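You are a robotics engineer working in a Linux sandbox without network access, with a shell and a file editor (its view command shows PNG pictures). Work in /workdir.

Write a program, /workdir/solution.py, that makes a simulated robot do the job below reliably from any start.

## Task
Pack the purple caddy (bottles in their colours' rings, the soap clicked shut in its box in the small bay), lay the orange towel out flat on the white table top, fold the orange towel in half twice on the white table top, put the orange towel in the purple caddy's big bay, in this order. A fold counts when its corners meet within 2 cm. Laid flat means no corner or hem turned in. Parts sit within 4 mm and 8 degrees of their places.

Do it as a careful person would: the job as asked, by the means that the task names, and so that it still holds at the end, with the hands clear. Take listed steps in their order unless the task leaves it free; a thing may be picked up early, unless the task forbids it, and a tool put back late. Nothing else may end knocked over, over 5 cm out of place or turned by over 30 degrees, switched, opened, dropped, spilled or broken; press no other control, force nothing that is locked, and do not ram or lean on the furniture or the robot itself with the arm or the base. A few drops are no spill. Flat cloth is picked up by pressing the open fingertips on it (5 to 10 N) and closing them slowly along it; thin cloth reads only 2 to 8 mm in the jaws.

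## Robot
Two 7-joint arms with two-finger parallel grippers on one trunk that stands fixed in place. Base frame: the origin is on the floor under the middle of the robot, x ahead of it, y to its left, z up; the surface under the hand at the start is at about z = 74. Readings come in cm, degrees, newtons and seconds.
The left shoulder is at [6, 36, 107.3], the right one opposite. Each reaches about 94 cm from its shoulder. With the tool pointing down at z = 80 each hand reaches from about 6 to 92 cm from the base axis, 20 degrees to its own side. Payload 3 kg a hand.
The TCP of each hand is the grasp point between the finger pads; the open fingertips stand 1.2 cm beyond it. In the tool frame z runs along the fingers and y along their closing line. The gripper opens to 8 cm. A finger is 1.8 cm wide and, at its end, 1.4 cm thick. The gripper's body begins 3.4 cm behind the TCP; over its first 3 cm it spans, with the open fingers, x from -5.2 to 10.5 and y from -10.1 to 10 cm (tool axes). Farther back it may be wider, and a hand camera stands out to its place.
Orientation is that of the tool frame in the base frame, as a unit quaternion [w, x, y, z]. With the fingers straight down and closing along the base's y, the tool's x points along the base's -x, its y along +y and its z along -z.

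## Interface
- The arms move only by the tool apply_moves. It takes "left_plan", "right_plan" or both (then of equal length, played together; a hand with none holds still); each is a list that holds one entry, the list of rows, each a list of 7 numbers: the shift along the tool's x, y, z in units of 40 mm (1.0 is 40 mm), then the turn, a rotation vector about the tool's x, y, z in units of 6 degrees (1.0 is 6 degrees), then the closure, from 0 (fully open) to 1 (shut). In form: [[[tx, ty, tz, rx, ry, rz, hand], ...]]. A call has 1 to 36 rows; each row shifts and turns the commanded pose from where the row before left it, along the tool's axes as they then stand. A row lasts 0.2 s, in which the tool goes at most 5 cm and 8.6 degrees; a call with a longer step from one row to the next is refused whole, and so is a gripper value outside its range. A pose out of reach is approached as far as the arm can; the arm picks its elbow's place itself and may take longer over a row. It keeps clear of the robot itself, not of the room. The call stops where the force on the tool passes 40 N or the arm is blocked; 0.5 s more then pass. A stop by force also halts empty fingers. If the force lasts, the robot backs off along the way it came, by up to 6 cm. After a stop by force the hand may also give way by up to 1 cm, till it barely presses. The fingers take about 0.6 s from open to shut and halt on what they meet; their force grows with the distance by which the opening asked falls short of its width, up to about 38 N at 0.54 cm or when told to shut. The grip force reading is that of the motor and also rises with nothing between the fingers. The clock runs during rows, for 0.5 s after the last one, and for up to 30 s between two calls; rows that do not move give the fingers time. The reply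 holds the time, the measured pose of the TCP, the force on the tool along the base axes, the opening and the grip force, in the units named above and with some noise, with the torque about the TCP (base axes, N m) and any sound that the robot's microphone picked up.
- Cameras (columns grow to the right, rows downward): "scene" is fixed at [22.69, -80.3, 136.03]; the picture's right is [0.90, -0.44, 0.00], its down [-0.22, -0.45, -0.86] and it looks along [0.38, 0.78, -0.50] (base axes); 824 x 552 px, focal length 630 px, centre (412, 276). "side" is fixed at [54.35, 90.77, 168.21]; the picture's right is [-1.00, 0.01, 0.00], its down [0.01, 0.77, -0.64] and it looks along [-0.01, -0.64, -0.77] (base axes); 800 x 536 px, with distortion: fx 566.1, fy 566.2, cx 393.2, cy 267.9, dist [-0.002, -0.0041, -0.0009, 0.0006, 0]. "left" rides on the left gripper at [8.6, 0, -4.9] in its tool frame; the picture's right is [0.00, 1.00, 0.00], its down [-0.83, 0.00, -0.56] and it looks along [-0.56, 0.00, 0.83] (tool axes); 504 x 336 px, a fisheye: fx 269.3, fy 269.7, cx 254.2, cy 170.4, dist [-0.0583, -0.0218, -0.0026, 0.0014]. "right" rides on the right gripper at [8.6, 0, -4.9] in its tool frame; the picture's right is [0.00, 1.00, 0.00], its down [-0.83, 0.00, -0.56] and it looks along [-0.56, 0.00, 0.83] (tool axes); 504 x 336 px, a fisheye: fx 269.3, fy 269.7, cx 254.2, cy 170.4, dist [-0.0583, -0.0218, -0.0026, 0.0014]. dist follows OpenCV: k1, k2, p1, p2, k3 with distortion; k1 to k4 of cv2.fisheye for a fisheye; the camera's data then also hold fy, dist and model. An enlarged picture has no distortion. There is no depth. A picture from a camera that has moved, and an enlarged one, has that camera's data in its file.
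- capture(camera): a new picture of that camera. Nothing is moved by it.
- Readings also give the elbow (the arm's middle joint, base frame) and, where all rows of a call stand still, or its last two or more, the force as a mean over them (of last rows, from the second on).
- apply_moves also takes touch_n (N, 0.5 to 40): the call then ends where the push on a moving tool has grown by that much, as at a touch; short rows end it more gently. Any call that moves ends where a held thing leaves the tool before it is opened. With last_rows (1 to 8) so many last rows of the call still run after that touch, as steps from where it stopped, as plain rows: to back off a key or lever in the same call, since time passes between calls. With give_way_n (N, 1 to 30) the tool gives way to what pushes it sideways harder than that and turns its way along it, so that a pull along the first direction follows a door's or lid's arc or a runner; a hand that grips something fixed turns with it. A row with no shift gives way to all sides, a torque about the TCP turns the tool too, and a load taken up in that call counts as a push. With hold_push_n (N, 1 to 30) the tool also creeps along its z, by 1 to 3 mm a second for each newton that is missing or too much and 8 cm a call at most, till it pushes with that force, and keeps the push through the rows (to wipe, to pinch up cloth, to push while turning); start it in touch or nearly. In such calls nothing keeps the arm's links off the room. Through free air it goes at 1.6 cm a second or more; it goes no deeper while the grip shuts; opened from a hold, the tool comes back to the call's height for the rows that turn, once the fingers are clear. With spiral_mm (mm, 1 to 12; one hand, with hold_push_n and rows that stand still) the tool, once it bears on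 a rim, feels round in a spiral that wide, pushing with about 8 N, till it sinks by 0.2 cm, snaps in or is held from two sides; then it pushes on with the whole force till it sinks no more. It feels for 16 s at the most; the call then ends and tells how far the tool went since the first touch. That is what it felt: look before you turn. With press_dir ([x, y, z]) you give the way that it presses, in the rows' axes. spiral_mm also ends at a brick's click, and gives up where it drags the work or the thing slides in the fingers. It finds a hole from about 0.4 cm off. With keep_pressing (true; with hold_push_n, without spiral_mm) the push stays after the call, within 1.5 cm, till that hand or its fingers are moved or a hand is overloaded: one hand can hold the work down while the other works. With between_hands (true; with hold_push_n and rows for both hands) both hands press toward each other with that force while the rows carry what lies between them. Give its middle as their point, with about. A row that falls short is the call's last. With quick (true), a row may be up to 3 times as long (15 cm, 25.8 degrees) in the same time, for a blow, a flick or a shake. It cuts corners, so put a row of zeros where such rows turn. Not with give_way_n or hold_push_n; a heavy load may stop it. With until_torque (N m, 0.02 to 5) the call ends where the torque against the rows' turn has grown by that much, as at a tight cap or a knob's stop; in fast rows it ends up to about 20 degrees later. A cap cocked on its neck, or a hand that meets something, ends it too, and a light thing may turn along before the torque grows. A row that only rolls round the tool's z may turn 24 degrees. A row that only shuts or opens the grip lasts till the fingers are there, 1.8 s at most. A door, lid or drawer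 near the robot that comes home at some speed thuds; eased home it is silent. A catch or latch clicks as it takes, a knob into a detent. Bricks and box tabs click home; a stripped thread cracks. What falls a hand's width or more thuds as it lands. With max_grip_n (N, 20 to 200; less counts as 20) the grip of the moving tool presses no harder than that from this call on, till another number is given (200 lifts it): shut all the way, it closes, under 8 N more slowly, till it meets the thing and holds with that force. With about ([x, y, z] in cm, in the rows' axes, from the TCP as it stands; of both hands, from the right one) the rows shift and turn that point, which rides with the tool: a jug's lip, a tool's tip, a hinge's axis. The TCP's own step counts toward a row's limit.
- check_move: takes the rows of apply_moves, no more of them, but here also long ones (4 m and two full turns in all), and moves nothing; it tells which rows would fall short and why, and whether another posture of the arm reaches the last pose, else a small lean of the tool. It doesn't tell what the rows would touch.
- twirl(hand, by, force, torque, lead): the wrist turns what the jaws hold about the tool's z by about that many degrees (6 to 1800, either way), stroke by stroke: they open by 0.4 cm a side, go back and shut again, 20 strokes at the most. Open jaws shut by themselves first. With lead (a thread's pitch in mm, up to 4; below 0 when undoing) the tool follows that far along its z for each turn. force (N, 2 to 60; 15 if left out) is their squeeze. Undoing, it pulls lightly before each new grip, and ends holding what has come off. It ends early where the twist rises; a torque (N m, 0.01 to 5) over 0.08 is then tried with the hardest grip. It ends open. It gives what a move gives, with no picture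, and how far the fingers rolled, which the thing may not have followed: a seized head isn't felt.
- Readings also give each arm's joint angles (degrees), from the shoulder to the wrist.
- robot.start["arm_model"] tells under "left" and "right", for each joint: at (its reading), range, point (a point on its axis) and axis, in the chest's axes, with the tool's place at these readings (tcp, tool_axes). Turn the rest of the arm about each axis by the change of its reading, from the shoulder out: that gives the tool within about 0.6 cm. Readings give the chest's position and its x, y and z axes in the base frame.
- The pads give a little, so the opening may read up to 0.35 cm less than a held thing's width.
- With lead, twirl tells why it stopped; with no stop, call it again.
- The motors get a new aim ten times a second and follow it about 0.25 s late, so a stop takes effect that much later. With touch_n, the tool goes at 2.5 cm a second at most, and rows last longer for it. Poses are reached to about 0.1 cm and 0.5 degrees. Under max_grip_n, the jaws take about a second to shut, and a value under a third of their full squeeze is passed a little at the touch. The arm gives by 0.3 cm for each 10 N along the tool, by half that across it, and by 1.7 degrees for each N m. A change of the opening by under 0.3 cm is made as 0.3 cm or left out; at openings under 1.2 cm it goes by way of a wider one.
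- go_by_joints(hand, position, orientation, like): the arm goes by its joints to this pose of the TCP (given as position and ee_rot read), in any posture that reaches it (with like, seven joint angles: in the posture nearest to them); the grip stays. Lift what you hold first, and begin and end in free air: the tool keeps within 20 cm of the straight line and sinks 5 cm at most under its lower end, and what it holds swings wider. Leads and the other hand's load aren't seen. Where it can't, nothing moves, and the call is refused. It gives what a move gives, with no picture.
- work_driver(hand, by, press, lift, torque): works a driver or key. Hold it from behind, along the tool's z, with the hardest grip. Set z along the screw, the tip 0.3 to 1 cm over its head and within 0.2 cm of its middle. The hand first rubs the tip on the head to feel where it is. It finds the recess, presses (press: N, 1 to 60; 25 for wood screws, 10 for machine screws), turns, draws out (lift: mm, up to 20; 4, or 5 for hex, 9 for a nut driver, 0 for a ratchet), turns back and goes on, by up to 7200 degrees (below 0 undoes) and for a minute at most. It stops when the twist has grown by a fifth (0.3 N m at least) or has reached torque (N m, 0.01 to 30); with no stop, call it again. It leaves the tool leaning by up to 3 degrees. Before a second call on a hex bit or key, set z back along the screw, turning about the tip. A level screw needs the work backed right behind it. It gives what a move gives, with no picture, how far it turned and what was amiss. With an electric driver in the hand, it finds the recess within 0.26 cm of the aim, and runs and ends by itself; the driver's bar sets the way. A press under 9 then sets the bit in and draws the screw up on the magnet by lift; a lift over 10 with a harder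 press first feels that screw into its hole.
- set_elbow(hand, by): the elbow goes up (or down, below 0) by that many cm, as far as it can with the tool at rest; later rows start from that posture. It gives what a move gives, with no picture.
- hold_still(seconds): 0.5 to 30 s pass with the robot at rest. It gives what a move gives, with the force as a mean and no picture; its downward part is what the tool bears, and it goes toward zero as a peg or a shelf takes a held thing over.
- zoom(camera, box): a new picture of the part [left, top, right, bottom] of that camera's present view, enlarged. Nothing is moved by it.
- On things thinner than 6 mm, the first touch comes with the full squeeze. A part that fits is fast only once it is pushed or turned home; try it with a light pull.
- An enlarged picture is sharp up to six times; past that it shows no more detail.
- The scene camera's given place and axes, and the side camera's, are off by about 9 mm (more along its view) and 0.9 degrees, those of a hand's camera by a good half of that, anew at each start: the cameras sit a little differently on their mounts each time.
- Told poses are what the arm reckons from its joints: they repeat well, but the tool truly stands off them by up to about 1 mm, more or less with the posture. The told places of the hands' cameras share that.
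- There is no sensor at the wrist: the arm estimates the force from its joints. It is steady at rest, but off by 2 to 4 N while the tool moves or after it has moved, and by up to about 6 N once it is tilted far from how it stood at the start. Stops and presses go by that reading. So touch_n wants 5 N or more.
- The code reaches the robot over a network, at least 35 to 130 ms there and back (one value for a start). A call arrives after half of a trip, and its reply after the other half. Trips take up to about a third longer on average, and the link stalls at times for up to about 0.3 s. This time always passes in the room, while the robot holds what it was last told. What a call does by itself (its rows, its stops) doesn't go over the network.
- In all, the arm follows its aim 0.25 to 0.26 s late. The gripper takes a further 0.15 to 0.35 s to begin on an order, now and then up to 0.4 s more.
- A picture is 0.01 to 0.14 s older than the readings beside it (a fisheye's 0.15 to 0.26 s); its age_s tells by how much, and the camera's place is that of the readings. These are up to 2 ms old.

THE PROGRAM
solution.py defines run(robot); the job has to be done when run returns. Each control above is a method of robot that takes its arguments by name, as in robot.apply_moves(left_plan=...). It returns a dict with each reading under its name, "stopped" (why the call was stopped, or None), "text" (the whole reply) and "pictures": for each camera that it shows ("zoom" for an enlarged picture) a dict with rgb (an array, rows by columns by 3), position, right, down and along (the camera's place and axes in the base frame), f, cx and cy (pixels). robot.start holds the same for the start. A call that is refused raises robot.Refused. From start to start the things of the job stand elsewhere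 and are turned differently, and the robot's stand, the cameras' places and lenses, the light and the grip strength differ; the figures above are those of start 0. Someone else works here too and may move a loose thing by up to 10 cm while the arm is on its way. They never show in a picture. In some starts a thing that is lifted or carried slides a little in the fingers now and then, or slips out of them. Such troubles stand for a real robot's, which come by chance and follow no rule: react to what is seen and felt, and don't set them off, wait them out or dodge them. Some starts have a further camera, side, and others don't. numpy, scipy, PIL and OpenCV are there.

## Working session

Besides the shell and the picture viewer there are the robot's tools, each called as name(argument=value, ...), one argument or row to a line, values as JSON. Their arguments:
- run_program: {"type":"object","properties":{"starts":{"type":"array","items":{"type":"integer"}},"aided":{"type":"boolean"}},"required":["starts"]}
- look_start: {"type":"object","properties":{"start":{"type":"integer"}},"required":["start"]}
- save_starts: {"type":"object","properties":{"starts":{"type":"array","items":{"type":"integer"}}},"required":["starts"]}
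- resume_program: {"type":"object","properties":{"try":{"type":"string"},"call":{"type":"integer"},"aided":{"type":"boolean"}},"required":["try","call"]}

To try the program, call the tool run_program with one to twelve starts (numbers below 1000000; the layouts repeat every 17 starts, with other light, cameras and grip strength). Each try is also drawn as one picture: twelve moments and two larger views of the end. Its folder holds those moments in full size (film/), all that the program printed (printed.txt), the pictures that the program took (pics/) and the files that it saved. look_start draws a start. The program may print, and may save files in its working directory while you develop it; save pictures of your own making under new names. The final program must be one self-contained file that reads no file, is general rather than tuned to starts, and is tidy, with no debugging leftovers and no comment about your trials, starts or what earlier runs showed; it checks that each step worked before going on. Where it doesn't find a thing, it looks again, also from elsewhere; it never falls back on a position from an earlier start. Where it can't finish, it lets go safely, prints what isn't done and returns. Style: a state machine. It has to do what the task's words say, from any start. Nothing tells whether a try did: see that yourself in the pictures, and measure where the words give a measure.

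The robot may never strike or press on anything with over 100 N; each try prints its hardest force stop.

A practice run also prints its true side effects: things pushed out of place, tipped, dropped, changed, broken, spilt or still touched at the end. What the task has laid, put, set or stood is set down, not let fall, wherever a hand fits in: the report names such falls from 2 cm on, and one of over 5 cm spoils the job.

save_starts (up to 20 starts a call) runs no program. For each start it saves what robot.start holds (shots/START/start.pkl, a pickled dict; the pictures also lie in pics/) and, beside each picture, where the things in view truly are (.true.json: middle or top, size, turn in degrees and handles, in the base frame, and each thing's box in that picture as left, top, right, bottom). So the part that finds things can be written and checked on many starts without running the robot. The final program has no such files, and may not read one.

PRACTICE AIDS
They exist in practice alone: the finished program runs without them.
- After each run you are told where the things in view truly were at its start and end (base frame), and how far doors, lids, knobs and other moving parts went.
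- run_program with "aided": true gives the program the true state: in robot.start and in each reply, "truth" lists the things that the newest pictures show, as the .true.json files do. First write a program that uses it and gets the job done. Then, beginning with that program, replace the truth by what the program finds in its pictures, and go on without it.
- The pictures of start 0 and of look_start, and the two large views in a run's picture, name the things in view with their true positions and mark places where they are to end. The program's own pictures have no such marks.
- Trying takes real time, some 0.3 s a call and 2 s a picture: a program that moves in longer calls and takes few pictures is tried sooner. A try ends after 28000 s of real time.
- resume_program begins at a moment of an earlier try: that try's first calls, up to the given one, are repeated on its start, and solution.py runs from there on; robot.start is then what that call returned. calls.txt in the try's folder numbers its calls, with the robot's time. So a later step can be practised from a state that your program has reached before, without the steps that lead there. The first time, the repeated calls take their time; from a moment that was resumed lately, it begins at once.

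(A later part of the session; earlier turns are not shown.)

```bash
cd /workdir; cat dev/towel.py
```

```text
# ----------------------------------------------------------- handling cloth

PINCH_OPENING = 6.5
TOUCH_Z = CLOTH_Z + TIP       # the TCP's height with the fingertips on one layer
HOVER_Z = 89.0
TWO_HAND_HANG, ONE_HAND_HANG = 110.0, 126.0      # heights at which the towel hangs free
TRAILING = ((0.0, ONE_HAND_HANG), (18.0, 116.0), (44.0, 89.0))          # way and height of a hand that draws it along
SETTING_DOWN = ((0.0, ONE_HAND_HANG), (0.0, 108.0), (29.0, 81.0))


class Fingers:
    """Looking at the towel, pinching it and letting go of it."""

    def __init__(self, rig, world, hands):
        self.rig, self.world, self.hands = rig, world, hands
        self.holding = []             # the hands that hold the towel, the older grip first

    @property
    def site(self):
        """Where the middle of the spread towel's near hem is to lie."""
        world = self.world
        return np.array([max(world.low[0] + 4.0, 41.0), (world.caddy.points[:, 1].max() + world.high[1]) / 2 + 1.0])

    def lookout(self, hand, place=None):
        """A pose from which the hand's camera has this place, or its side of the site, right under it."""
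        place = self.site + [TOWEL_WIDTH / 2, 18.0 * SIDE[hand]] if place is None else place
        pose = Pose(at(place, 118.0), 0.0, np.array([-17.0, 0.0]))
        return pose.moved(unit(at(SHOULDER[hand] - pose.p, 0.0)) * max(3.0 - reach_margin(hand, pose), 0.0))

    def aside(self, hand):
        """Where a hand waits while the other one works."""
        return Pose(np.array([32.0, SIDE[hand] * max(SIDE[hand] * self.site[1] + 34.0, 42.0), 108.0]), -45.0 * SIDE[hand])

    def travel(self, goals):
        """Brings the hands to these poses together."""
        rig, hands = self.rig, self.hands
        for hand in goals:
            if hands.parked(hand):
                rig.go({hand: GATE[hand]})
        rig.go({hand: hands.route(hand, goal) for hand, goal in goals.items()})
        for hand in goals:
            rig.untwist(hand, 15.0)

    def look(self, hand, z=CLOTH_Z):
        cloth = Cloth(self.rig.look(hand), self.world.low, self.world.high, z)
        show(self.rig, [cloth], 'over' if self.rig.aim[hand].p[2] > 110 else 'close')  # DBG
        return cloth

    def overview(self, z=CLOTH_Z):
        """The towel from above: from over the site, or else from over the caddy."""
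        for goals in ({hand: self.lookout(hand) for hand in HANDS}, {"right": self.lookout("right", self.world.caddy.p)}):
            self.travel(goals)
            cloths = [cloth for cloth in (self.look(hand, z) for hand in goals) if cloth.share > 0.0]
            if any(cloth.whole for cloth in cloths):
                break
        if not cloths:
            raise Setback("the towel is not to be seen")
        return max(cloths, key=lambda cloth: (cloth.whole, -norm(cloth.chart.view.p[:2] - cloth.border.mean(axis=0))))

    def pose_at(self, hand, xy, yaw, opening=PINCH_OPENING, z=TOUCH_Z):
        """The pose for a pinch there, leaned about the closing line where the reach needs it; None if there is none."""
        obstacles = self.world.obstacles()
        for angle in (0.0, 10.0, -10.0, 20.0, -20.0, 30.0, -30.0):
            pose = unwound(hand, Pose(at(xy, z), yaw, angle * direction(yaw)))
            if (min(reach_margin(hand, pose), reach_margin(hand, pose.at_height(FREE_Z))) > 0.7
                    and obstacles.clearance(hand_points(pose, opening)) > 0.3):
                return pose
        return None

    def feel_down(self, hand, force, sink=0.0):
        """Lowers the fingertips on to the cloth, but never quite on to the bare table."""
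        rig = self.rig
        floor = rig.aim[hand].raised(TABLE_Z + 0.2 - hand_points(rig.pose(hand), rig.opening[hand])[:, 2].min())
        rig.move({hand: floor}, 0.35, touch_n=force)
        if sink:
            rig.move({hand: floor.at_height(max(rig.aim[hand].p[2] - sink, floor.p[2]))})

    def press(self, poses, opening, sink):
        rig = self.rig
        rig.opening.update({hand: opening for hand in poses})
        rig.go({hand: pose.raised(4.0) for hand, pose in poses.items()})
        for hand in poses:
            self.feel_down(hand, 7.0, sink)
        st(rig, 'pressed', poses)  # DBG

    def pinch(self, poses, opening=PINCH_OPENING, sink=0.25):
        """Presses the open fingertips on the cloth and shuts them slowly along it."""
        self.press(poses, opening, sink)
        self.holding += list(poses)
        for rows in (6, 2):
            self.rig.grip({hand: 0.0 for hand in poses}, rows)
        st(self.rig, 'pinched', poses)  # DBG
        self.check_hold()

    def check_hold(self, least=0.12):
        for hand in self.holding:
            if self.rig.width(hand) < least:
                raise Setback(f"the {hand} hand has no hold of the towel")

    def carry(self, stations, step=3.0):
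        """Leads the hands with the towel through these stations, each a pose for every hand that moves."""
        self.rig.go({hand: [station[hand] for station in stations] for hand in stations[0]}, step)
        self.check_hold()

    def open(self, hands, opening=PINCH_OPENING, rows=4):
        self.rig.grip({hand: opening for hand in hands}, rows)
        self.rig.grip({hand: opening for hand in hands})
        self.holding = [hand for hand in self.holding if hand not in hands]

    def lift_off(self, hands):
        rig = self.rig
        rig.go({hand: rig.aim[hand].at_height(max(rig.aim[hand].p[2], FREE_Z)) for hand in hands}, 2.0)
        rig.opening.update({hand: FULL_OPENING for hand in hands})

    def release(self, hands):
        """Sets the fingertips down, opens them along the cloth and draws them up."""
        for hand in hands:
            self.feel_down(hand, 6.0)
        st(self.rig, 'set down', hands)  # DBG
        self.open(hands)
        self.lift_off(hands)

    def draw(self, stations):
        """Lets the towel hang from the one hand that holds it and draws it across the site; returns where from and which way."""
        rig, hand = self.rig, self.holding[0]
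        start, way = self.site + [0.0, -7.0 - 9.0 * SIDE[hand]], unit([26.0, 36.0 * SIDE[hand]])
        path = [leaned_out(hand, at(start + far * way, z), heading(-way)) for far, z in stations]
        self.travel({OTHER[hand]: self.aside(OTHER[hand])})
        self.carry([{hand: rig.aim[hand].at_height(max(rig.aim[hand].p[2], 104.0))}, {hand: path[0]}])
        rig.untwist(hand, 15.0)
        rig.wait(1.0)
        self.carry([{hand: pose} for pose in path[1:]], 2.0)
        return start, way

    def drop_older_grip(self):
        self.open(self.holding[:1], FULL_OPENING, 1)

    def set_down(self):
        """Draws the towel out on the site and lets go of it; returns where that was."""
        if len(self.holding) > 1:
            self.drop_older_grip()
        hand = self.holding[0]
        self.draw(SETTING_DOWN)
        self.release([hand])
        return self.rig.aim[hand].p[:2]

    def take_anywhere(self, cloth, z=TOUCH_Z):
        """Pinches the towel as near its middle as a hand can get; returns that hand."""
        middle = cloth.border.mean(axis=0)
        for xy in sorted(cloth.chart.xy[cloth.mask][::97], key=lambda xy: norm(xy - middle)):
            for hand, yaw in ((hand, yaw) for hand in reversed(HANDS) for yaw in (0.0, 90.0, -90.0, 180.0)):
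                pose = self.pose_at(hand, xy, yaw, z=z)
                if pose is not None:
                    self.travel({OTHER[hand]: self.aside(OTHER[hand])})
                    self.travel({hand: pose.at_height(FREE_Z)})
                    self.pinch({hand: pose})
                    return hand
        raise Setback("the towel can't be reached")

    def forget_lost(self):
        """Opens and lifts the hands that have no hold."""
        rig = self.rig
        for hand in HANDS:
            if hand not in self.holding or rig.width(hand) < 0.12:
                self.open([hand])
                self.lift_off([hand])


PINCH_DEPTH = 4.0             # how far in from a tip the fingers take it
HEM_GAPS = (33.0, 41.0)       # so far apart are hands that hold the ends of a long hem
DIAGONAL_GAP = 45.5           # and from this far they hold opposite corners
HEM_DROP, DIAGONAL_DROP = 25.0, 21.5             # how far the towel hangs down from these lines
LEAST_SPAN = 28.0             # the hands need so much room between them


class Spreading:
    """Lays the towel out. What hangs lowest is a corner, and trails flat when it is drawn over the table.
    So the hands take turns till they hold opposite corners, and from there get to the ends of a long hem."""

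    def __init__(self, rig, world, fingers):
        self.rig, self.world, self.fingers = rig, world, fingers
        self.way = None               # with a long hem in the hands: toward which side it is laid
        self.clean = {}               # hand: whether it holds one layer of a flat corner
        self.bunch = None             # where a grip was given up that led nowhere
        self.by_hem = False           # whether the last spreading began with a hem

    def pose_for(self, hand, tip, turns=(0.0,)):
        poses = (self.fingers.pose_at(hand, tip.p + PINCH_DEPTH * tip.inward, heading(tip.inward) + spin) for spin in turns)
        return next((pose for pose in poses if pose is not None), None)

    def sight(self, hand, tip, reach=4.5):
        """The tip as the hand sees it from close by."""
        cloth = self.fingers.look(hand)
        near = [other for other in cloth.tips() if norm(other.p - tip.p) < reach]
        if not near and cloth.gap(tip.p) > 2.5:
            raise Setback("the towel is not where it was")
        return min(near, key=lambda other: norm(other.p - tip.p) + 30.0 * other.fill, default=tip)

    def take(self, tips, turns=(0.0,)):
        """Looks at each tip from close by and pinches it."""
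        self.fingers.travel({hand: self.pose_for(hand, tip, turns).at_height(FREE_Z) for hand, tip in tips.items()})
        seen = {hand: self.sight(hand, tip) for hand, tip in tips.items()}
        self.fingers.pinch({hand: self.pose_for(hand, seen[hand], turns) or self.pose_for(hand, tip, turns)
                            for hand, tip in tips.items()})
        self.clean.update({hand: tip.flat and self.rig.width(hand) < 0.65 for hand, tip in seen.items()})
        log('   grips', self.clean, [tip.fill for tip in seen.values()])  # DBG

    def free_hem(self, cloth):
        """The ends of a long hem that lies straight and open, for the left and the right hand; None if there is none."""
        corners = [tip for tip in cloth.tips() if tip.flat]
        hems = []
        for left, right in ((a, b) for a in corners for b in corners if a.p[1] - b.p[1] > 15.0):
            along, length = unit(right.p - left.p), norm(right.p - left.p)
            square = all(0.4 < cosine < 0.92 for cosine in (left.inward @ along, -right.inward @ along))
            bow = max(cloth.gap(left.p + s * length * along) for s in np.linspace(0.1, 0.9, 9))
            if 39.0 < length < 48.0 and square and bow < 4.0 and self.pose_for("left", left) and self.pose_for("right", right):
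                hems.append((bow - length, {"left": left, "right": right}))
        return min(hems, key=lambda hem: hem[0])[1] if hems else None

    def begin(self, cloth):
        """Takes a long hem if the towel lies nearly open, or else the tip that is most like a corner, or else its middle."""
        fingers, hem = self.fingers, self.free_hem(cloth) if cloth.share > 0.7 and not self.by_hem else None
        shunned = cloth.border.mean(axis=0) if self.bunch is None else self.bunch
        self.way, self.clean, self.bunch, self.by_hem = None, dict.fromkeys(HANDS, False), None, hem is not None
        log('   tips', [(tip.p, tip.fill) for tip in cloth.tips()], 'hem', hem and [t.p for t in hem.values()])  # DBG
        if hem is not None:
            self.take(hem)
            self.way = -np.sign(hem["left"].inward[0] + hem["right"].inward[0])
            return

        def doubt(option):
            hand, tip = option
            strain = abs(norm(tip.p - SHOULDER[hand][:2]) - 55.0)
            return tip.fill + 0.2 * (tip.fill < 0.19) - 0.01 * min(norm(tip.p - shunned), 15.0) + 0.001 * strain
        turns = (0.0, 180.0)
        options = [(hand, tip) for tip in cloth.tips() for hand in HANDS if self.pose_for(hand, tip, turns)]
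        if options:
            hand, tip = min(options, key=doubt)
            fingers.travel({OTHER[hand]: fingers.aside(OTHER[hand])})
            self.take({hand: tip}, turns)
        else:
            fingers.take_anywhere(cloth)

    def abandon(self):
        """Sets the towel down, to be taken by another tip."""
        self.bunch = self.fingers.set_down()

    def trail(self):
        """Draws the towel over the table with one hand and takes the trailing corner with the other."""
        fingers, holder, self.way = self.fingers, self.fingers.holding[0], None
        free, (start, way) = OTHER[holder], fingers.draw(TRAILING)
        fingers.travel({free: Pose(at(start - 2.0 * way, 100.0), heading(way))})
        tips = sorted(fingers.look(free).tips(), key=lambda tip: tip.p @ way + 20.0 * tip.fill)
        spans = [(self.rig.aim[holder].p[:2] - tip.p) @ way for tip in tips]
        log('   trailing', [(tip.p, tip.fill) for tip in tips], spans)  # DBG
        for tip, span in zip(tips, spans):
            if span > max(LEAST_SPAN, spans[0] - 5.0) and self.pose_for(free, tip):
                return self.take({free: tip})
        self.abandon()

    def abreast(self, x, z, gap):
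        """Both hands over the site, facing each other."""
        y = self.fingers.site[1]
        return {hand: leaned_out(hand, [x, y + SIDE[hand] * gap / 2, z], -90.0 * SIDE[hand], 1.0) for hand in HANDS}

    def gap(self):
        return norm(self.rig.aim["left"].p - self.rig.aim["right"].p)

    def stretch(self, way):
        """Lifts the towel to where its laying begins and draws it taut; returns how far the hands are apart then."""
        rig, fingers = self.rig, self.fingers
        x = fingers.site[0] + TOWEL_WIDTH / 2 - way * 16.0
        lifted = {hand: rig.aim[hand].raised(8.0).moved(1.5 * unit(rig.aim[OTHER[hand]].p - rig.aim[hand].p)) for hand in HANDS}
        fingers.carry([lifted, self.abreast(x, TWO_HAND_HANG, np.clip(self.gap() - 5.0, 20.0, 32.0))])
        for hand in HANDS:
            rig.untwist(hand, 12.0)
        rig.move(self.abreast(x, TWO_HAND_HANG, DIAGONAL_GAP + 1.5), 0.5, touch_n=6.0)
        st(rig, f'stretched {self.gap():.1f}')  # DBG
        fingers.check_hold()
        return self.gap()

    def lay(self, way, drop):
        """Draws the hanging towel on to the site, away from the robot or toward it, on a slope that keeps its corners out."""
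        middle, gap = self.fingers.site[0] + TOWEL_WIDTH / 2, min(self.gap() - 1.0, 44.0)
        stations = [self.abreast(middle + way * far, TABLE_Z + height, gap)
                    for far, height in ((-17.0, drop + 8.0), (-19.0, drop + 3.0), (-5.0, drop - 6.0), (10.5, 3.1))]
        self.fingers.carry(stations[:2], 2.0)
        self.rig.wait(1.5)
        self.fingers.carry(stations[2:], 2.0)
        st(self.rig, 'laid')  # DBG

    def lay_flaps(self, way, free):
        """Lays the towel from opposite corners and lets go with one hand; returns what that hand sees of it."""
        self.lay(way, DIAGONAL_DROP)
        self.fingers.release([free])
        self.fingers.travel({free: self.fingers.lookout(free)})
        cloth = self.fingers.look(free)
        log('   flaps', OTHER[free], way, cloth.slant(), [(tip.p, tip.fill, norm(tip.p - self.rig.aim[OTHER[free]].p[:2])) for tip in cloth.tips()])  # DBG
        return cloth, [tip for tip in cloth.tips() if self.pose_for(free, tip)]

    def change_corner(self):
        """From opposite corners the towel is laid as two flaps, one on the other. The better grip stays. The flap with
        its long hem in that grip has to be on top, which its stripes tell; the other hand goes to that flap's corner."""
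        rig, way = self.rig, 1.0
        free, keeper = sorted(self.fingers.holding, key=self.clean.get)
        cloth, tips = self.lay_flaps(way, free)
        if tips and cloth.slant() * SIDE[keeper] > 0.0:
            self.take({free: max(tips, key=lambda tip: SIDE[free] * tip.p[1])})
            way = -1.0
            cloth, tips = self.lay_flaps(way, free)
        kept = rig.aim[keeper].p[:2]
        tips = [tip for tip in tips if way * (kept - tip.p)[0] > 10.0 and 31.0 < norm(tip.p - kept) < 46.0 and tip.fill < 0.37]
        if tips and cloth.slant() * SIDE[keeper] * way < 0.0:
            self.take({free: tips[0]})
            self.way = -way

    def step(self):
        """The next move with the towel in the hands."""
        fingers = self.fingers
        if len(fingers.holding) == 1:
            return self.trail()
        gap = self.stretch(self.way or 1.0)
        if self.way is not None and HEM_GAPS[0] < gap < HEM_GAPS[1]:
            self.lay(self.way, HEM_DROP)
            fingers.release(HANDS)
        elif self.way is None and gap >= DIAGONAL_GAP:
            self.change_corner()
        else:
            fingers.drop_older_grip()

    def draw_hem(self, corners, way, x):
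        """Presses a fingertip on each end of the far or the near hem and draws it taut, to lie along this x."""
        rig, fingers, inset = self.rig, self.fingers, 2.5
        goals = self.abreast(x - way * inset, TOUCH_Z, TOWEL_LENGTH - 2.0 * inset)
        guesses = {hand: Tip(corner, unit([-way, -SIDE[hand]]), 0.25) for hand, corner in corners.items()}

        def over(hand, tip):
            pose = leaned_out(hand, at(tip.p + inset * np.sqrt(2.0) * tip.inward, TOUCH_Z), goals[hand].yaw, 1.0)
            return replace(pose, lean=max(pose.lean, goals[hand].lean, key=norm))
        fingers.travel({hand: over(hand, tip).at_height(HOVER_Z) for hand, tip in guesses.items()})
        fingers.press({hand: over(hand, self.sight(hand, tip, 11.0)) for hand, tip in guesses.items()}, 0.0, 0.1)
        rig.move({hand: replace(rig.aim[hand], p=at(goals[hand].p, rig.aim[hand].p[2])) for hand in HANDS}, 0.7)
        st(rig, 'drawn')  # DBG
        fingers.lift_off(HANDS)

    def smooth(self, sheet):
        """Draws the waves out of the open towel, by its far hem and then by its near hem, and leaves it on the site."""
        site, corners = self.fingers.site[0], {hand: sheet.near(hand) for hand in HANDS}
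        near = max(site + 1.5, max(corner[0] for corner in corners.values())) + 1.0
        if near < site + 6.0:
            self.draw_hem({hand: sheet.far(hand) for hand in HANDS}, 1.0, near + TOWEL_WIDTH)
            corners = {hand: np.array([near, corner[1]]) for hand, corner in corners.items()}
        self.draw_hem(corners, -1.0, site)


HEM_GRIP = 2.5                                 # how far in from a hem it is pinched for a fold
FLAP = HEM_GRIP + PINCH_OPENING / 2            # it comes to lie this far beyond the fingers
PINCH_DRAG = 2.7                               # the pinch draws the whole towel this far along
UNROLLING = ((3.5, 0.5), (9.0, 1.5))           # way and rise of the opened fingers that sweep the hem flat
INNER_GAIN = 1.0                               # the second fold pushes the inner layer out by twice this
STOWING = ((17.0, 21.0), (-6.0, 21.0), (-6.0, 12.0), (-3.0, 10.8), (3.6, 6.0), (4.0, 3.5))      # across the bay, and height
PACKET_SIZES = ((16.5, 10.5), (26.0, 17.0))    # least and greatest length and width of the folded towel's orange


class Folding:
    """Folds the flat towel, far hem on to near hem and then left end on to right end, and puts it in the caddy."""

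    def __init__(self, rig, world, fingers):
        self.rig, self.world, self.fingers = rig, world, fingers

    def sight(self, hand, guess, outwards, z):
        """The corner near this place as the hand sees it from close by."""
        corner = self.fingers.look(hand, z).corner(guess, np.array(outwards))
        log('   corner', hand, guess, corner)  # DBG
        true_corners(self.rig, '')  # DBG
        if corner is None or norm(corner - guess) > 3.0:
            raise Setback("the towel is not where it was")
        return corner

    def fold(self, way, corners, inset, shift, layers, height):
        """Turns a hem over along `way`. For each hand, `corners` gives the corner that it takes, the one that this
        is to meet and the side that they are on; `inset` is how far from that side it pinches. Returns where they meet."""
        rig, fingers = self.rig, self.fingers
        z, scoop = CLOTH_Z + 0.35 * (layers - 1), 3.0 * (layers - 1) * way

        def grip(hand, corner):
            side = corners[hand][2]
            pose = fingers.pose_at(hand, corner + HEM_GRIP * way - inset * side, heading(-side))
            if pose is None:
                raise Setback("the towel's hem is out of reach")
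            return replace(pose, lean=pose.lean + scoop)

        def arc(shares, meets):
            ends = {hand: at(meets[hand] - FLAP * way - inset * side + shift, z + 2.0 * (z - TABLE_Z) + 1.6)
                    for hand, (_, _, side) in corners.items()}
            return [{hand: start.moved((ends[hand] - start.p) * (1.0 - np.cos(np.pi * s)) / 2 + UP * height * np.sin(np.pi * s))
                     for hand, start in starts.items()} for s in shares]
        fingers.travel({hand: grip(hand, corner).at_height(HOVER_Z) for hand, (corner, _, _) in corners.items()})
        poses = {hand: grip(hand, self.sight(hand, corner, (-way, side), z)) for hand, (corner, _, side) in corners.items()}
        fingers.pinch(poses, sink=0.6)
        fingers.check_hold(0.1 + 0.27 * layers)
        starts = {hand: replace(rig.aim[hand], lean=poses[hand].lean - scoop) for hand in corners}
        meets = {hand: meet - PINCH_DRAG * way for hand, (_, meet, _) in corners.items()}
        fingers.carry(arc(np.linspace(0.1, 0.5, 5), meets), 2.0)
        meets = {hand: self.sight(hand, meets[hand], (way, side), z) for hand, (_, _, side) in corners.items()}
        stations = arc(np.linspace(0.6, 1.0, 5), meets)
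        fingers.carry(stations, 2.0)
        for hand, pose in stations[-1].items():
            rig.settle(hand, pose)
        st(rig, 'turned over', corners)  # DBG
        fingers.open(corners, 4.0, 1)
        rig.go({hand: [rig.aim[hand].moved(at(far * way, rise)) for far, rise in UNROLLING] for hand in corners}, 0.4)
        fingers.lift_off(corners)
        return meets

    def first(self, sheet):
        corners = {hand: (sheet.far(hand), sheet.near(hand), SIDE[hand] * sheet.left) for hand in HANDS}
        self.fold(-sheet.ahead, corners, 3.0, -INNER_GAIN * sheet.left, 1, 6.0)

    def second(self, sheet):
        self.fingers.travel({"right": self.fingers.aside("right")})
        corners = {"left": (sheet.near("left"), sheet.near("right"), -sheet.ahead)}
        meets = self.fold(-sheet.left, corners, TOWEL_WIDTH / 4, 1.5 * sheet.left, 2, 12.0)
        self.brush("left", meets["left"] + 1.8 * sheet.ahead, -sheet.left)

    def brush(self, hand, end, way):
        """Strokes the shut fingertips close over the top layer, which may have stayed curled back, out to its end."""
        rig = self.rig
        stroke = [leaned_out(hand, at(end + far * way, TOUCH_Z + 2.6), rig.aim[hand].yaw, 1.0) for far in (-12.0, 3.0)]
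        rig.opening[hand] = 0.0
        rig.go({hand: [stroke[0].at_height(FREE_Z), stroke[0]]}, 3.0)
        rig.go({hand: stroke[1]}, 0.6)
        self.fingers.lift_off([hand])

    def stow(self, sheet):
        """Pinches the folded towel near its open side and draws it lengthways into the big bay, its closed side trailing."""
        rig, fingers, caddy = self.rig, self.fingers, self.world.caddy
        hand, bay, yaw = "right", caddy.place(BIG_BAY)[:2], wrap(caddy.yaw, 180.0)

        def grip(corner):
            pose = fingers.pose_at(hand, corner - 11.5 * sheet.left + 5.0 * sheet.ahead, heading(sheet.left), FULL_OPENING)
            if pose is None:
                raise Setback("the folded towel is out of reach")
            return pose
        fingers.travel({"left": fingers.aside("left")})
        fingers.travel({hand: grip(sheet.near("left")).at_height(FREE_Z)})
        corner = self.sight(hand, sheet.near("left"), (sheet.left, -sheet.ahead), CLOTH_Z + 1.2)
        fingers.pinch({hand: grip(corner)}, FULL_OPENING)
        fingers.check_hold(1.5)
        path = [leaned_out(hand, at(bay + across * direction(yaw + 90.0), TABLE_Z + z), yaw, 1.0) for across, z in STOWING]
        fingers.carry([{hand: station} for station in [rig.aim[hand].at_height(path[0].p[2])] + path[:2]], 1.5)
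        rig.wait(1.0)
        st(rig, 'over the bay', [hand])  # DBG
        fingers.carry([{hand: station} for station in path[2:-1]], 1.0)
        rig.move({hand: path[-1]}, 0.4, touch_n=6.0)
        st(rig, 'in the bay', [hand])  # DBG
        fingers.check_hold()
        fingers.open([hand], FULL_OPENING)
        fingers.lift_off([hand])

    def view_of_bay(self):
        fingers = self.fingers
        fingers.travel({"left": fingers.aside("left")})
        fingers.travel({"right": fingers.lookout("right", self.world.caddy.place(BIG_BAY))})
        return fingers.look("right", CLOTH_Z + 1.8)

    def in_bay(self, cloth):
        """The towel's orange as places along and across the big bay, from its middle."""
        caddy = self.world.caddy
        return (cloth.chart.xy[cloth.orange] - caddy.place(BIG_BAY)[:2]) @ caddy.R[:2, :2]

    def on_caddy(self, cloth):
        return (abs(self.in_bay(cloth)) < BIG_BAY_SIZE / 2 + 1.0).all(axis=1).mean() > 0.4

    def check_stowed(self):
        cloth = self.view_of_bay()
        if not cloth.whole or cloth.share < 0.1:
            raise Setback("the towel is not to be seen in the big bay")
        ends = np.percentile(self.in_bay(cloth), [0.5, 99.5], axis=0)
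        size = ends[1] - ends[0]
        log('   stowed', ends, size, cloth.share)  # DBG
        true_corners(self.rig, 'stowed')  # DBG
        if (abs(ends) > BIG_BAY_SIZE / 2 + 0.5).any() or (size < PACKET_SIZES[0]).any() or (size > PACKET_SIZES[1]).any():
            raise Setback("the towel does not lie folded in the big bay")

    def retrieve(self):
        """Takes the towel out of the caddy, or off it, and sets it down on the site."""
        self.fingers.take_anywhere(self.view_of_bay(), TOUCH_Z + 1.6)
        self.fingers.set_down()
```

```bash
cd /workdir; cat dev/job.py dev/core.py
```

```text
# -------------------------------------------------------- the state machine

class State(Enum):
    """Each state has its method in Job, which does the step, checks it and returns the next state."""
    LOOK_ROUND = auto()
    PACK_BOTTLE = auto()
    PACK_SOAP = auto()
    PUT_LID_ON = auto()
    CLICK_LID = auto()
    PACK_BOX = auto()
    CHECK_CADDY = auto()
    REVIEW_TABLE = auto()
    JUDGE_TOWEL = auto()
    RETRIEVE = auto()
    SPREAD = auto()
    SMOOTH = auto()
    FOLD = auto()
    STOW = auto()
    CHECK_BAY = auto()
    REGAIN_TOWEL = auto()
    GIVE_UP = auto()
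    LET_GO = auto()
    END = auto()


MOST_SETBACKS, MOST_STEPS = 20, 140
MOST_SETBACKS, MOST_STEPS = 12, 60  # DBG
BOX_TOLERANCES = (0.28, 0.35, 0.45)          # for the first setting down of the soap box, the second, and later ones


class Job:
    def __init__(self, robot):
        self.rig, self.world = Rig(robot), World()
        self.hands = Hands(self.rig, self.world)
        self.survey = Survey(self.rig, self.world, self.hands)
        self.packing = Packing(self.rig, self.world, self.hands)
        self.fingers = Fingers(self.rig, self.world, self.hands)
        self.spreading = Spreading(self.rig, self.world, self.fingers)
        self.folding = Folding(self.rig, self.world, self.fingers)
        self.surveyed = self.clicked = self.packed = self.flat = self.stowed = False
        self.box_tries = self.smoothings = self.folds = self.misses = 0
        self.cloth = None             # the towel as it was last judged

    def run(self, state=State.LOOK_ROUND):
        steps = setbacks = 0
        while state is not State.END:
            if (steps > MOST_STEPS or setbacks > MOST_SETBACKS) and state is not State.LET_GO:
                state = State.GIVE_UP
            steps += 1
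            log('STATE', state.name, self.rig.state['time_s'])  # DBG
            try:
                state = getattr(self, state.name.lower())()
            except Exception as setback:        # whatever it was, the hands must not be left as they are
                print(f"{state.name}: {setback}")
                st(self.rig, 'SETBACK ' + repr(setback))  # DBG
                if not isinstance(setback, Setback): log('SETBACK', __import__('traceback').format_exc())  # DBG
                setbacks += 1
                state = self.after_setback(state)
        self.report()

    def after_setback(self, state):
        if state in (State.GIVE_UP, State.LET_GO):
            return State.LET_GO if state is State.GIVE_UP else State.END
        if not self.packed:
            return State.REVIEW_TABLE if self.surveyed else State.LOOK_ROUND
        return State.REGAIN_TOWEL

    def look_round(self):
        self.survey.first_look()
        self.surveyed = True
        return self.next_to_pack()

    def next_to_pack(self):
        loose = self.world.loose
        steps = ((State.PACK_BOTTLE, any(bottle.name in loose for bottle in BOTTLES)), (State.PACK_SOAP, SOAP.name in loose),
                 (State.PUT_LID_ON, LID.name in loose), (State.CLICK_LID, not self.clicked), (State.PACK_BOX, BOX.name in loose))
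        return next((state for state, due in steps if due), State.CHECK_CADDY)

    def pack_bottle(self):
        self.packing.bottle(next(bottle for bottle in BOTTLES if bottle.name in self.world.loose))
        return self.next_to_pack()

    def pack_soap(self):
        self.packing.soap()
        return self.next_to_pack()

    def put_lid_on(self):
        self.packing.lid()
        return self.next_to_pack()

    def click_lid(self):
        self.packing.click()
        self.clicked = True
        return self.next_to_pack()

    def pack_box(self):
        self.packing.box()
        self.box_tries += 1
        return State.CHECK_CADDY

    def check_caddy(self):
        tolerance = BOX_TOLERANCES[min(self.box_tries, len(BOX_TOLERANCES)) - 1]
        self.packing.check(self.survey.inspect_caddy(), tolerance)
        if self.world.loose:
            return self.next_to_pack()
        self.packed, self.world.towel = True, []
        log('PACKED')  # DBG
        _pickle.dump((self.rig.mounts, self.world.low, self.world.high, self.world.caddy.p, self.world.caddy.yaw, self.world.rings), open('world.pkl', 'wb'))  # DBG
        return State.JUDGE_TOWEL

    def review_table(self):
        for hand in HANDS:
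            self.hands.let_go(hand)
        self.survey.review()
        return self.next_to_pack()

    def judge_towel(self):
        """Looks at how the towel lies, which is the check of the step before, and goes on from there."""
        cloth = self.cloth = self.fingers.overview(CLOTH_Z + 0.5 * self.folds)
        on_table = not self.folding.on_caddy(cloth)
        if on_table and self.folds == 2 and cloth.lies_as(TOWEL_WIDTH / 2, TOWEL_LENGTH / 2, [1.5, 2.0], [1.8, 1.6], 2.5):
            return State.STOW
        if on_table and self.folds == 1 and cloth.lies_as(TOWEL_WIDTH / 2, TOWEL_LENGTH, [1.5, 2.0], [1.3, 2.3], 2.5):
            return State.FOLD
        self.folds = 0
        self.flat = (self.smoothings > 0 and cloth.share > 0.95
                     and cloth.lies_as(TOWEL_WIDTH, TOWEL_LENGTH, [1.2, 1.2], [2.0, 2.0], 1.3))
        if self.flat:
            return State.FOLD
        if cloth.share > 0.75 and cloth.lies_as(TOWEL_WIDTH, TOWEL_LENGTH, [8.0, 8.0], [3.0, 3.0], 3.0) and self.smoothings < 3:
            return State.SMOOTH
        self.smoothings = 0
        return State.SPREAD if on_table else State.RETRIEVE

    def retrieve(self):
        self.folding.retrieve()
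        return State.JUDGE_TOWEL

    def spread(self):
        if self.fingers.holding:
            self.spreading.step()
        else:
            self.spreading.begin(self.cloth)
        self.misses = 0
        return State.SPREAD if self.fingers.holding else State.JUDGE_TOWEL

    def smooth(self):
        self.smoothings += 1
        self.spreading.smooth(self.cloth.sheet())
        return State.JUDGE_TOWEL

    def fold(self):
        (self.folding.second if self.folds else self.folding.first)(self.cloth.sheet())
        self.folds += 1
        return State.JUDGE_TOWEL

    def stow(self):
        self.folding.stow(self.cloth.sheet())
        return State.CHECK_BAY

    def check_bay(self):
        self.folding.check_stowed()
        self.stowed = True
        return State.END

    def regain_towel(self):
        """The spreading gets a second go with any grip that is left; a towel that was being folded or carried is set down."""
        fingers = self.fingers
        self.misses += 1
        fingers.forget_lost()
        if fingers.holding and self.flat:
            fingers.release(list(fingers.holding))
        elif fingers.holding and self.misses > 1:
            self.spreading.abandon()
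        return State.SPREAD if fingers.holding else State.JUDGE_TOWEL

    def give_up(self):
        if self.packed:
            self.fingers.forget_lost()
        if self.fingers.holding:
            self.fingers.set_down()
        for hand in HANDS:
            self.hands.let_go(hand)
        return State.END

    def let_go(self):
        """What could not be brought to a better place is set down where the hands are."""
        full = self.fingers.holding + list(self.hands.loads)
        if full:
            self.fingers.release(full)
        return State.END

    def report(self):
        steps = {"packing the caddy": self.packed, "laying the towel flat": self.flat,
                 "folding it twice": self.folds == 2, "putting it in the big bay": self.stowed}
        undone = [step for step, done in steps.items() if not done]
        print("Not done: " + ", ".join(undone) + "." if undone else "The job is done.")


def run(robot):
    Job(robot).run()
"""Pack the caddy, then spread, fold and stow the towel.

Lengths are in cm and angles in degrees, in the robot's base frame.
"""
from dataclasses import dataclass, field, replace
from enum import Enum, auto

import cv2
import numpy as np
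from scipy import ndimage
from scipy.optimize import least_squares
from scipy.spatial.transform import Rotation

HANDS = ("left", "right")
SIDE = {"left": 1.0, "right": -1.0}
OTHER = {"left": "right", "right": "left"}
SHOULDER = {h: np.array([6.0, 36.0 * SIDE[h], 107.3]) for h in HANDS}
TABLE_Z = 74.0
TIP = 1.2                    # the fingertips stand this far beyond the TCP
FULL_OPENING = 8.0
UP = np.array([0.0, 0.0, 1.0])
FINGERS_DOWN = np.diag([-1.0, 1.0, -1.0])


class Setback(Exception):
    """A step did not work; the state machine looks again and goes on from there."""


# ---------------------------------------------------------------- geometry

def unit(v):
    v = np.asarray(v, float)
    return v / max(np.linalg.norm(v), 1e-9)


def norm(v):
    return float(np.linalg.norm(v))


def heading(v):
    return float(np.degrees(np.arctan2(v[1], v[0])))


def direction(angle):
    return np.array([np.cos(np.radians(angle)), np.sin(np.radians(angle))])


def wrap(angle, period=360.0):
    return (angle + period / 2) % period - period / 2


def at(xy, z):
    return np.array([xy[0], xy[1], z], float)


def turn(rotvec):
    return Rotation.from_rotvec(np.asarray(rotvec, float), degrees=True).as_matrix()


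def turn_z(angle):
    return turn([0.0, 0.0, angle])


@dataclass(frozen=True)
class Pose:
    """A tool pose: place, turn about the vertical, and the way the fingertips lean."""
    p: np.ndarray
    yaw: float = 0.0
    lean: np.ndarray = field(default_factory=lambda: np.zeros(2))

    @property
    def R(self):
        return turn([self.lean[1], -self.lean[0], 0.0]) @ turn_z(self.yaw) @ FINGERS_DOWN

    @staticmethod
    def of(p, R):
        z = R[:, 2]
        lean = unit(z[:2]) * np.degrees(np.arctan2(norm(z[:2]), -z[2]))
        level = turn([lean[1], -lean[0], 0.0]).T @ R
        return Pose(np.array(p, float), heading(-level[:, 0]), lean)

    def moved(self, shift):
        return replace(self, p=self.p + shift)

    def raised(self, height):
        return self.moved(UP * height)

    def at_height(self, z):
        return replace(self, p=at(self.p, z))

    def spun(self, angle):
        return Pose(self.p, self.yaw + angle, turn_z(angle)[:2, :2] @ self.lean)

    def toward(self, other, s):
        return Pose(self.p + s * (other.p - self.p), self.yaw + s * (other.yaw - self.yaw),
                    self.lean + s * (other.lean - self.lean))


def wrist_roll(hand, pose):
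    """The tool's turn, counted from the middle of the last joint's range."""
    middle = heading(pose.p - 20.7 * pose.R[:, 2] - SHOULDER[hand]) - 45.0 * SIDE[hand]
    return wrap(pose.yaw - middle), middle


def unwound(hand, pose):
    roll, middle = wrist_roll(hand, pose)
    return replace(pose, yaw=middle + roll)


def reach_margin(hand, pose):
    """How easily the arm takes this pose, in cm; below zero it does not."""
    z = pose.R[:, 2]
    back = SHOULDER[hand] - (pose.p - 20.7 * z)
    along = back @ z
    span = np.hypot(norm(back - along * z) - 8.8, along)
    across_trunk = -SIDE[hand] * heading(-back)
    return min(70.5 - span, (span - 14.0) / 3.0, (68.0 - across_trunk) / 2.0, (160.0 - abs(wrist_roll(hand, pose)[0])) / 3.0)


def leaned_out(hand, p, yaw, least=2.0):
    """A pose at p for carrying cloth: fingers down, or leaned away from the shoulder to get there."""
    away = unit((np.asarray(p) - SHOULDER[hand])[:2])
    poses = [Pose(np.array(p, float), yaw, away * angle) for angle in range(0, 50, 5)]
    return next((q for q in poses if reach_margin(hand, q) >= least), poses[-1])


# ------------------------------------------------------------------- robot

class Arm:
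    """The joints of one arm, after the model that the robot gives of itself."""

    def __init__(self, hand, model, chest):
        self.hand, self.rest, self.limits = hand, np.array(model["at"]), np.array(model["range"])
        self.axes = np.array([unit(axis) for axis in model["axis"]])
        self.points = np.array(model["point"] + [model["tcp"]]) + chest
        self.tool = Rotation.from_matrix(np.array(model["tool_axes"]).T).as_matrix()

    def forward(self, joints):
        """The tool's place and axes, and their rates with the joints."""
        R, axes, points = np.eye(3), [], [self.points[0]]
        turns = turn(self.axes * (joints - self.rest)[:, None])
        for axis, step, link in zip(self.axes, turns, np.diff(self.points, axis=0)):
            axes.append(R @ axis)
            R = R @ step
            points.append(points[-1] + R @ link)
        rates = np.cross(axes, points[-1] - np.array(points[:-1]))
        return points[-1], R @ self.tool, np.hstack([rates / 30.0, axes]).T

    def posture(self, pose):
        """Joint angles for this pose with the elbow up and the arm as little twisted as can be."""
        pose, side = unwound(self.hand, pose), SIDE[self.hand]
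        azimuth = heading(pose.p - 20.7 * pose.R[:, 2] - SHOULDER[self.hand])
        joints = np.array([-side * azimuth, 20.0, 0.0, 110.0, 0.0, 50.0, side * (pose.yaw - azimuth)])
        twist = np.diag([0.0, 0.0, 0.01, 0.0, 0.01, 0.0, 0.0])
        for _ in range(25):
            p, R, rates = self.forward(joints)
            error = np.r_[(pose.p - p) / 30.0, Rotation.from_matrix(pose.R @ R.T).as_rotvec()]
            change = np.linalg.lstsq(np.vstack([rates, twist, 0.02 * np.eye(7)]),
                                     np.r_[error, -twist @ np.radians(joints), np.zeros(7)], rcond=None)[0]
            joints = joints + np.degrees(change) * min(1.0, 0.4 / max(abs(change).max(), 1e-9))
        return joints


class Rig:
    """The two arms, driven by poses instead of rows."""

    def __init__(self, robot):
        self.robot = robot
        self.state = dict(robot.start)
        self.opening = {h: FULL_OPENING if self.width(h) > 1.5 else 0.0 for h in HANDS}
        self.aim = {h: self.pose(h) for h in HANDS}
        self.sounds = ""
        self.mounts = {h: np.zeros(6) for h in HANDS}
        self.arms = {h: Arm(h, robot.start["arm_model"][h], robot.start["chest position"]) for h in HANDS}

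    def pose(self, hand):
        w, x, y, z = self.state[hand + "_ee_rot"]
        R = Rotation.from_quat([x, y, z, w]).as_matrix()
        return unwound(hand, Pose.of(self.state[hand + "_position"], R))

    def width(self, hand):
        return self.state[hand + "_gripper_width"]

    def joints(self, hand):
        return np.array(self.state[hand + "_joint angles"])

    def force(self, hand):
        return np.array(self.state[hand + "_force"])

    def note(self, reply):
        self.state.update(reply)
        self.sounds += " ".join(line for line in reply["text"].lower().splitlines() if line.startswith("heard"))
        return reply

    def row(self, hand, a, b):
        Ra = a.R
        spin = Rotation.from_matrix(Ra.T @ b.R).as_rotvec(degrees=True)
        closure = max(0.0, 1.0 - self.opening[hand] / FULL_OPENING)
        return [float(v) for v in (*(Ra.T @ (b.p - a.p) / 4.0), *(spin / 6.0), closure)]

    def play(self, plans, **options):
        """Runs the rows; returns why they stopped early, or None."""
        for first in range(0, len(next(iter(plans.values()))), 36):
            rows = {h + "_plan": [plan[first:first + 36]] for h, plan in plans.items()}
            reply = self.note(self.robot.apply_moves(**rows, **options))
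            if reply["stopped"]:
                return reply["stopped"]
        return None

    def move(self, paths, step=4.5, **options):
        """Leads each hand through its poses, all hands in step."""
        paths = {h: [unwound(h, q) for q in (path if isinstance(path, list) else [path])]
                 for h, path in paths.items()}
        now = {h: self.aim[h] for h in paths}
        plans = {h: [] for h in paths}
        for k in range(len(next(iter(paths.values())))):
            count = max(max(norm(path[k].p - now[h].p) / step,
                            np.hypot(path[k].yaw - now[h].yaw, norm(path[k].lean - now[h].lean)) / 8.0)
                        for h, path in paths.items())
            count = max(1, int(np.ceil(count)))
            for h, path in paths.items():
                line = [now[h].toward(path[k], i / count) for i in range(count + 1)]
                plans[h] += [self.row(h, a, b) for a, b in zip(line, line[1:])]
                now[h] = path[k]
        stopped = self.play(plans, **options)
        for h in paths:
            reached = self.pose(h)
            arrived = not stopped and norm(reached.p - now[h].p) < 0.6
            self.aim[h] = now[h] if arrived and "hold_push_n" not in options else reached
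        return stopped

    def go(self, paths, step=4.5, **options):
        """A move through free air that has to arrive."""
        goals = {h: path[-1] if isinstance(path, list) else path for h, path in paths.items()}
        for attempt in (paths, goals):
            stopped = self.move(attempt, step, **options)
            if stopped or all(norm(self.pose(h).p - goal.p) < 1.0 for h, goal in goals.items()):
                break
        for h, goal in goals.items():
            if stopped or norm(self.pose(h).p - goal.p) > 1.5:
                raise Setback(f"the {h} hand did not get to {np.round(goal.p, 1)}: {stopped}")

    def untwist(self, hand, tolerance=20.0):
        """Brings the arm, which winds up on its ways, back to its plain posture. Only in free air."""
        pose = self.aim[hand]
        plain = self.arms[hand].posture(pose)
        if abs(plain - self.joints(hand)).max() > tolerance:
            x, y, z, w = Rotation.from_matrix(pose.R).as_quat()
            try:
                self.note(self.robot.go_by_joints(hand=hand, position=pose.p.tolist(),
                                                  orientation=[w, x, y, z], like=plain.tolist()))
            except self.robot.Refused as refusal:
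                print(f"the {hand} arm keeps its posture: {refusal}")

    def settle(self, hand, goal):
        """Takes out what is left between the tool and its goal."""
        for _ in range(2):
            error = goal.p - self.pose(hand).p
            if norm(error) < 0.04:
                break
            self.move({hand: replace(goal, p=self.aim[hand].p + error)})

    def grip(self, openings, rows=1, **options):
        """Drives the jaws to these openings, spread over so many rows."""
        plans = {}
        for h, opening in openings.items():
            steps = np.linspace(self.opening[h] if opening < self.opening[h] else self.width(h),
                                opening, rows + 1)[1:].clip(0.0, FULL_OPENING)
            plans[h] = [[0.0] * 6 + [float(1.0 - w / FULL_OPENING)] for w in steps]
            self.opening[h] = opening
        self.play(plans, **options)

    def wait(self, seconds):
        self.note(self.robot.hold_still(seconds=seconds))

    def look(self, hand):
        """A picture from this hand's camera, taken once the arm has come to rest."""
        self.wait(0.5)
        picture = self.note(self.robot.capture(camera=hand))["pictures"][hand]
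        return View(picture, self.mounts[hand], self.width(hand))
```

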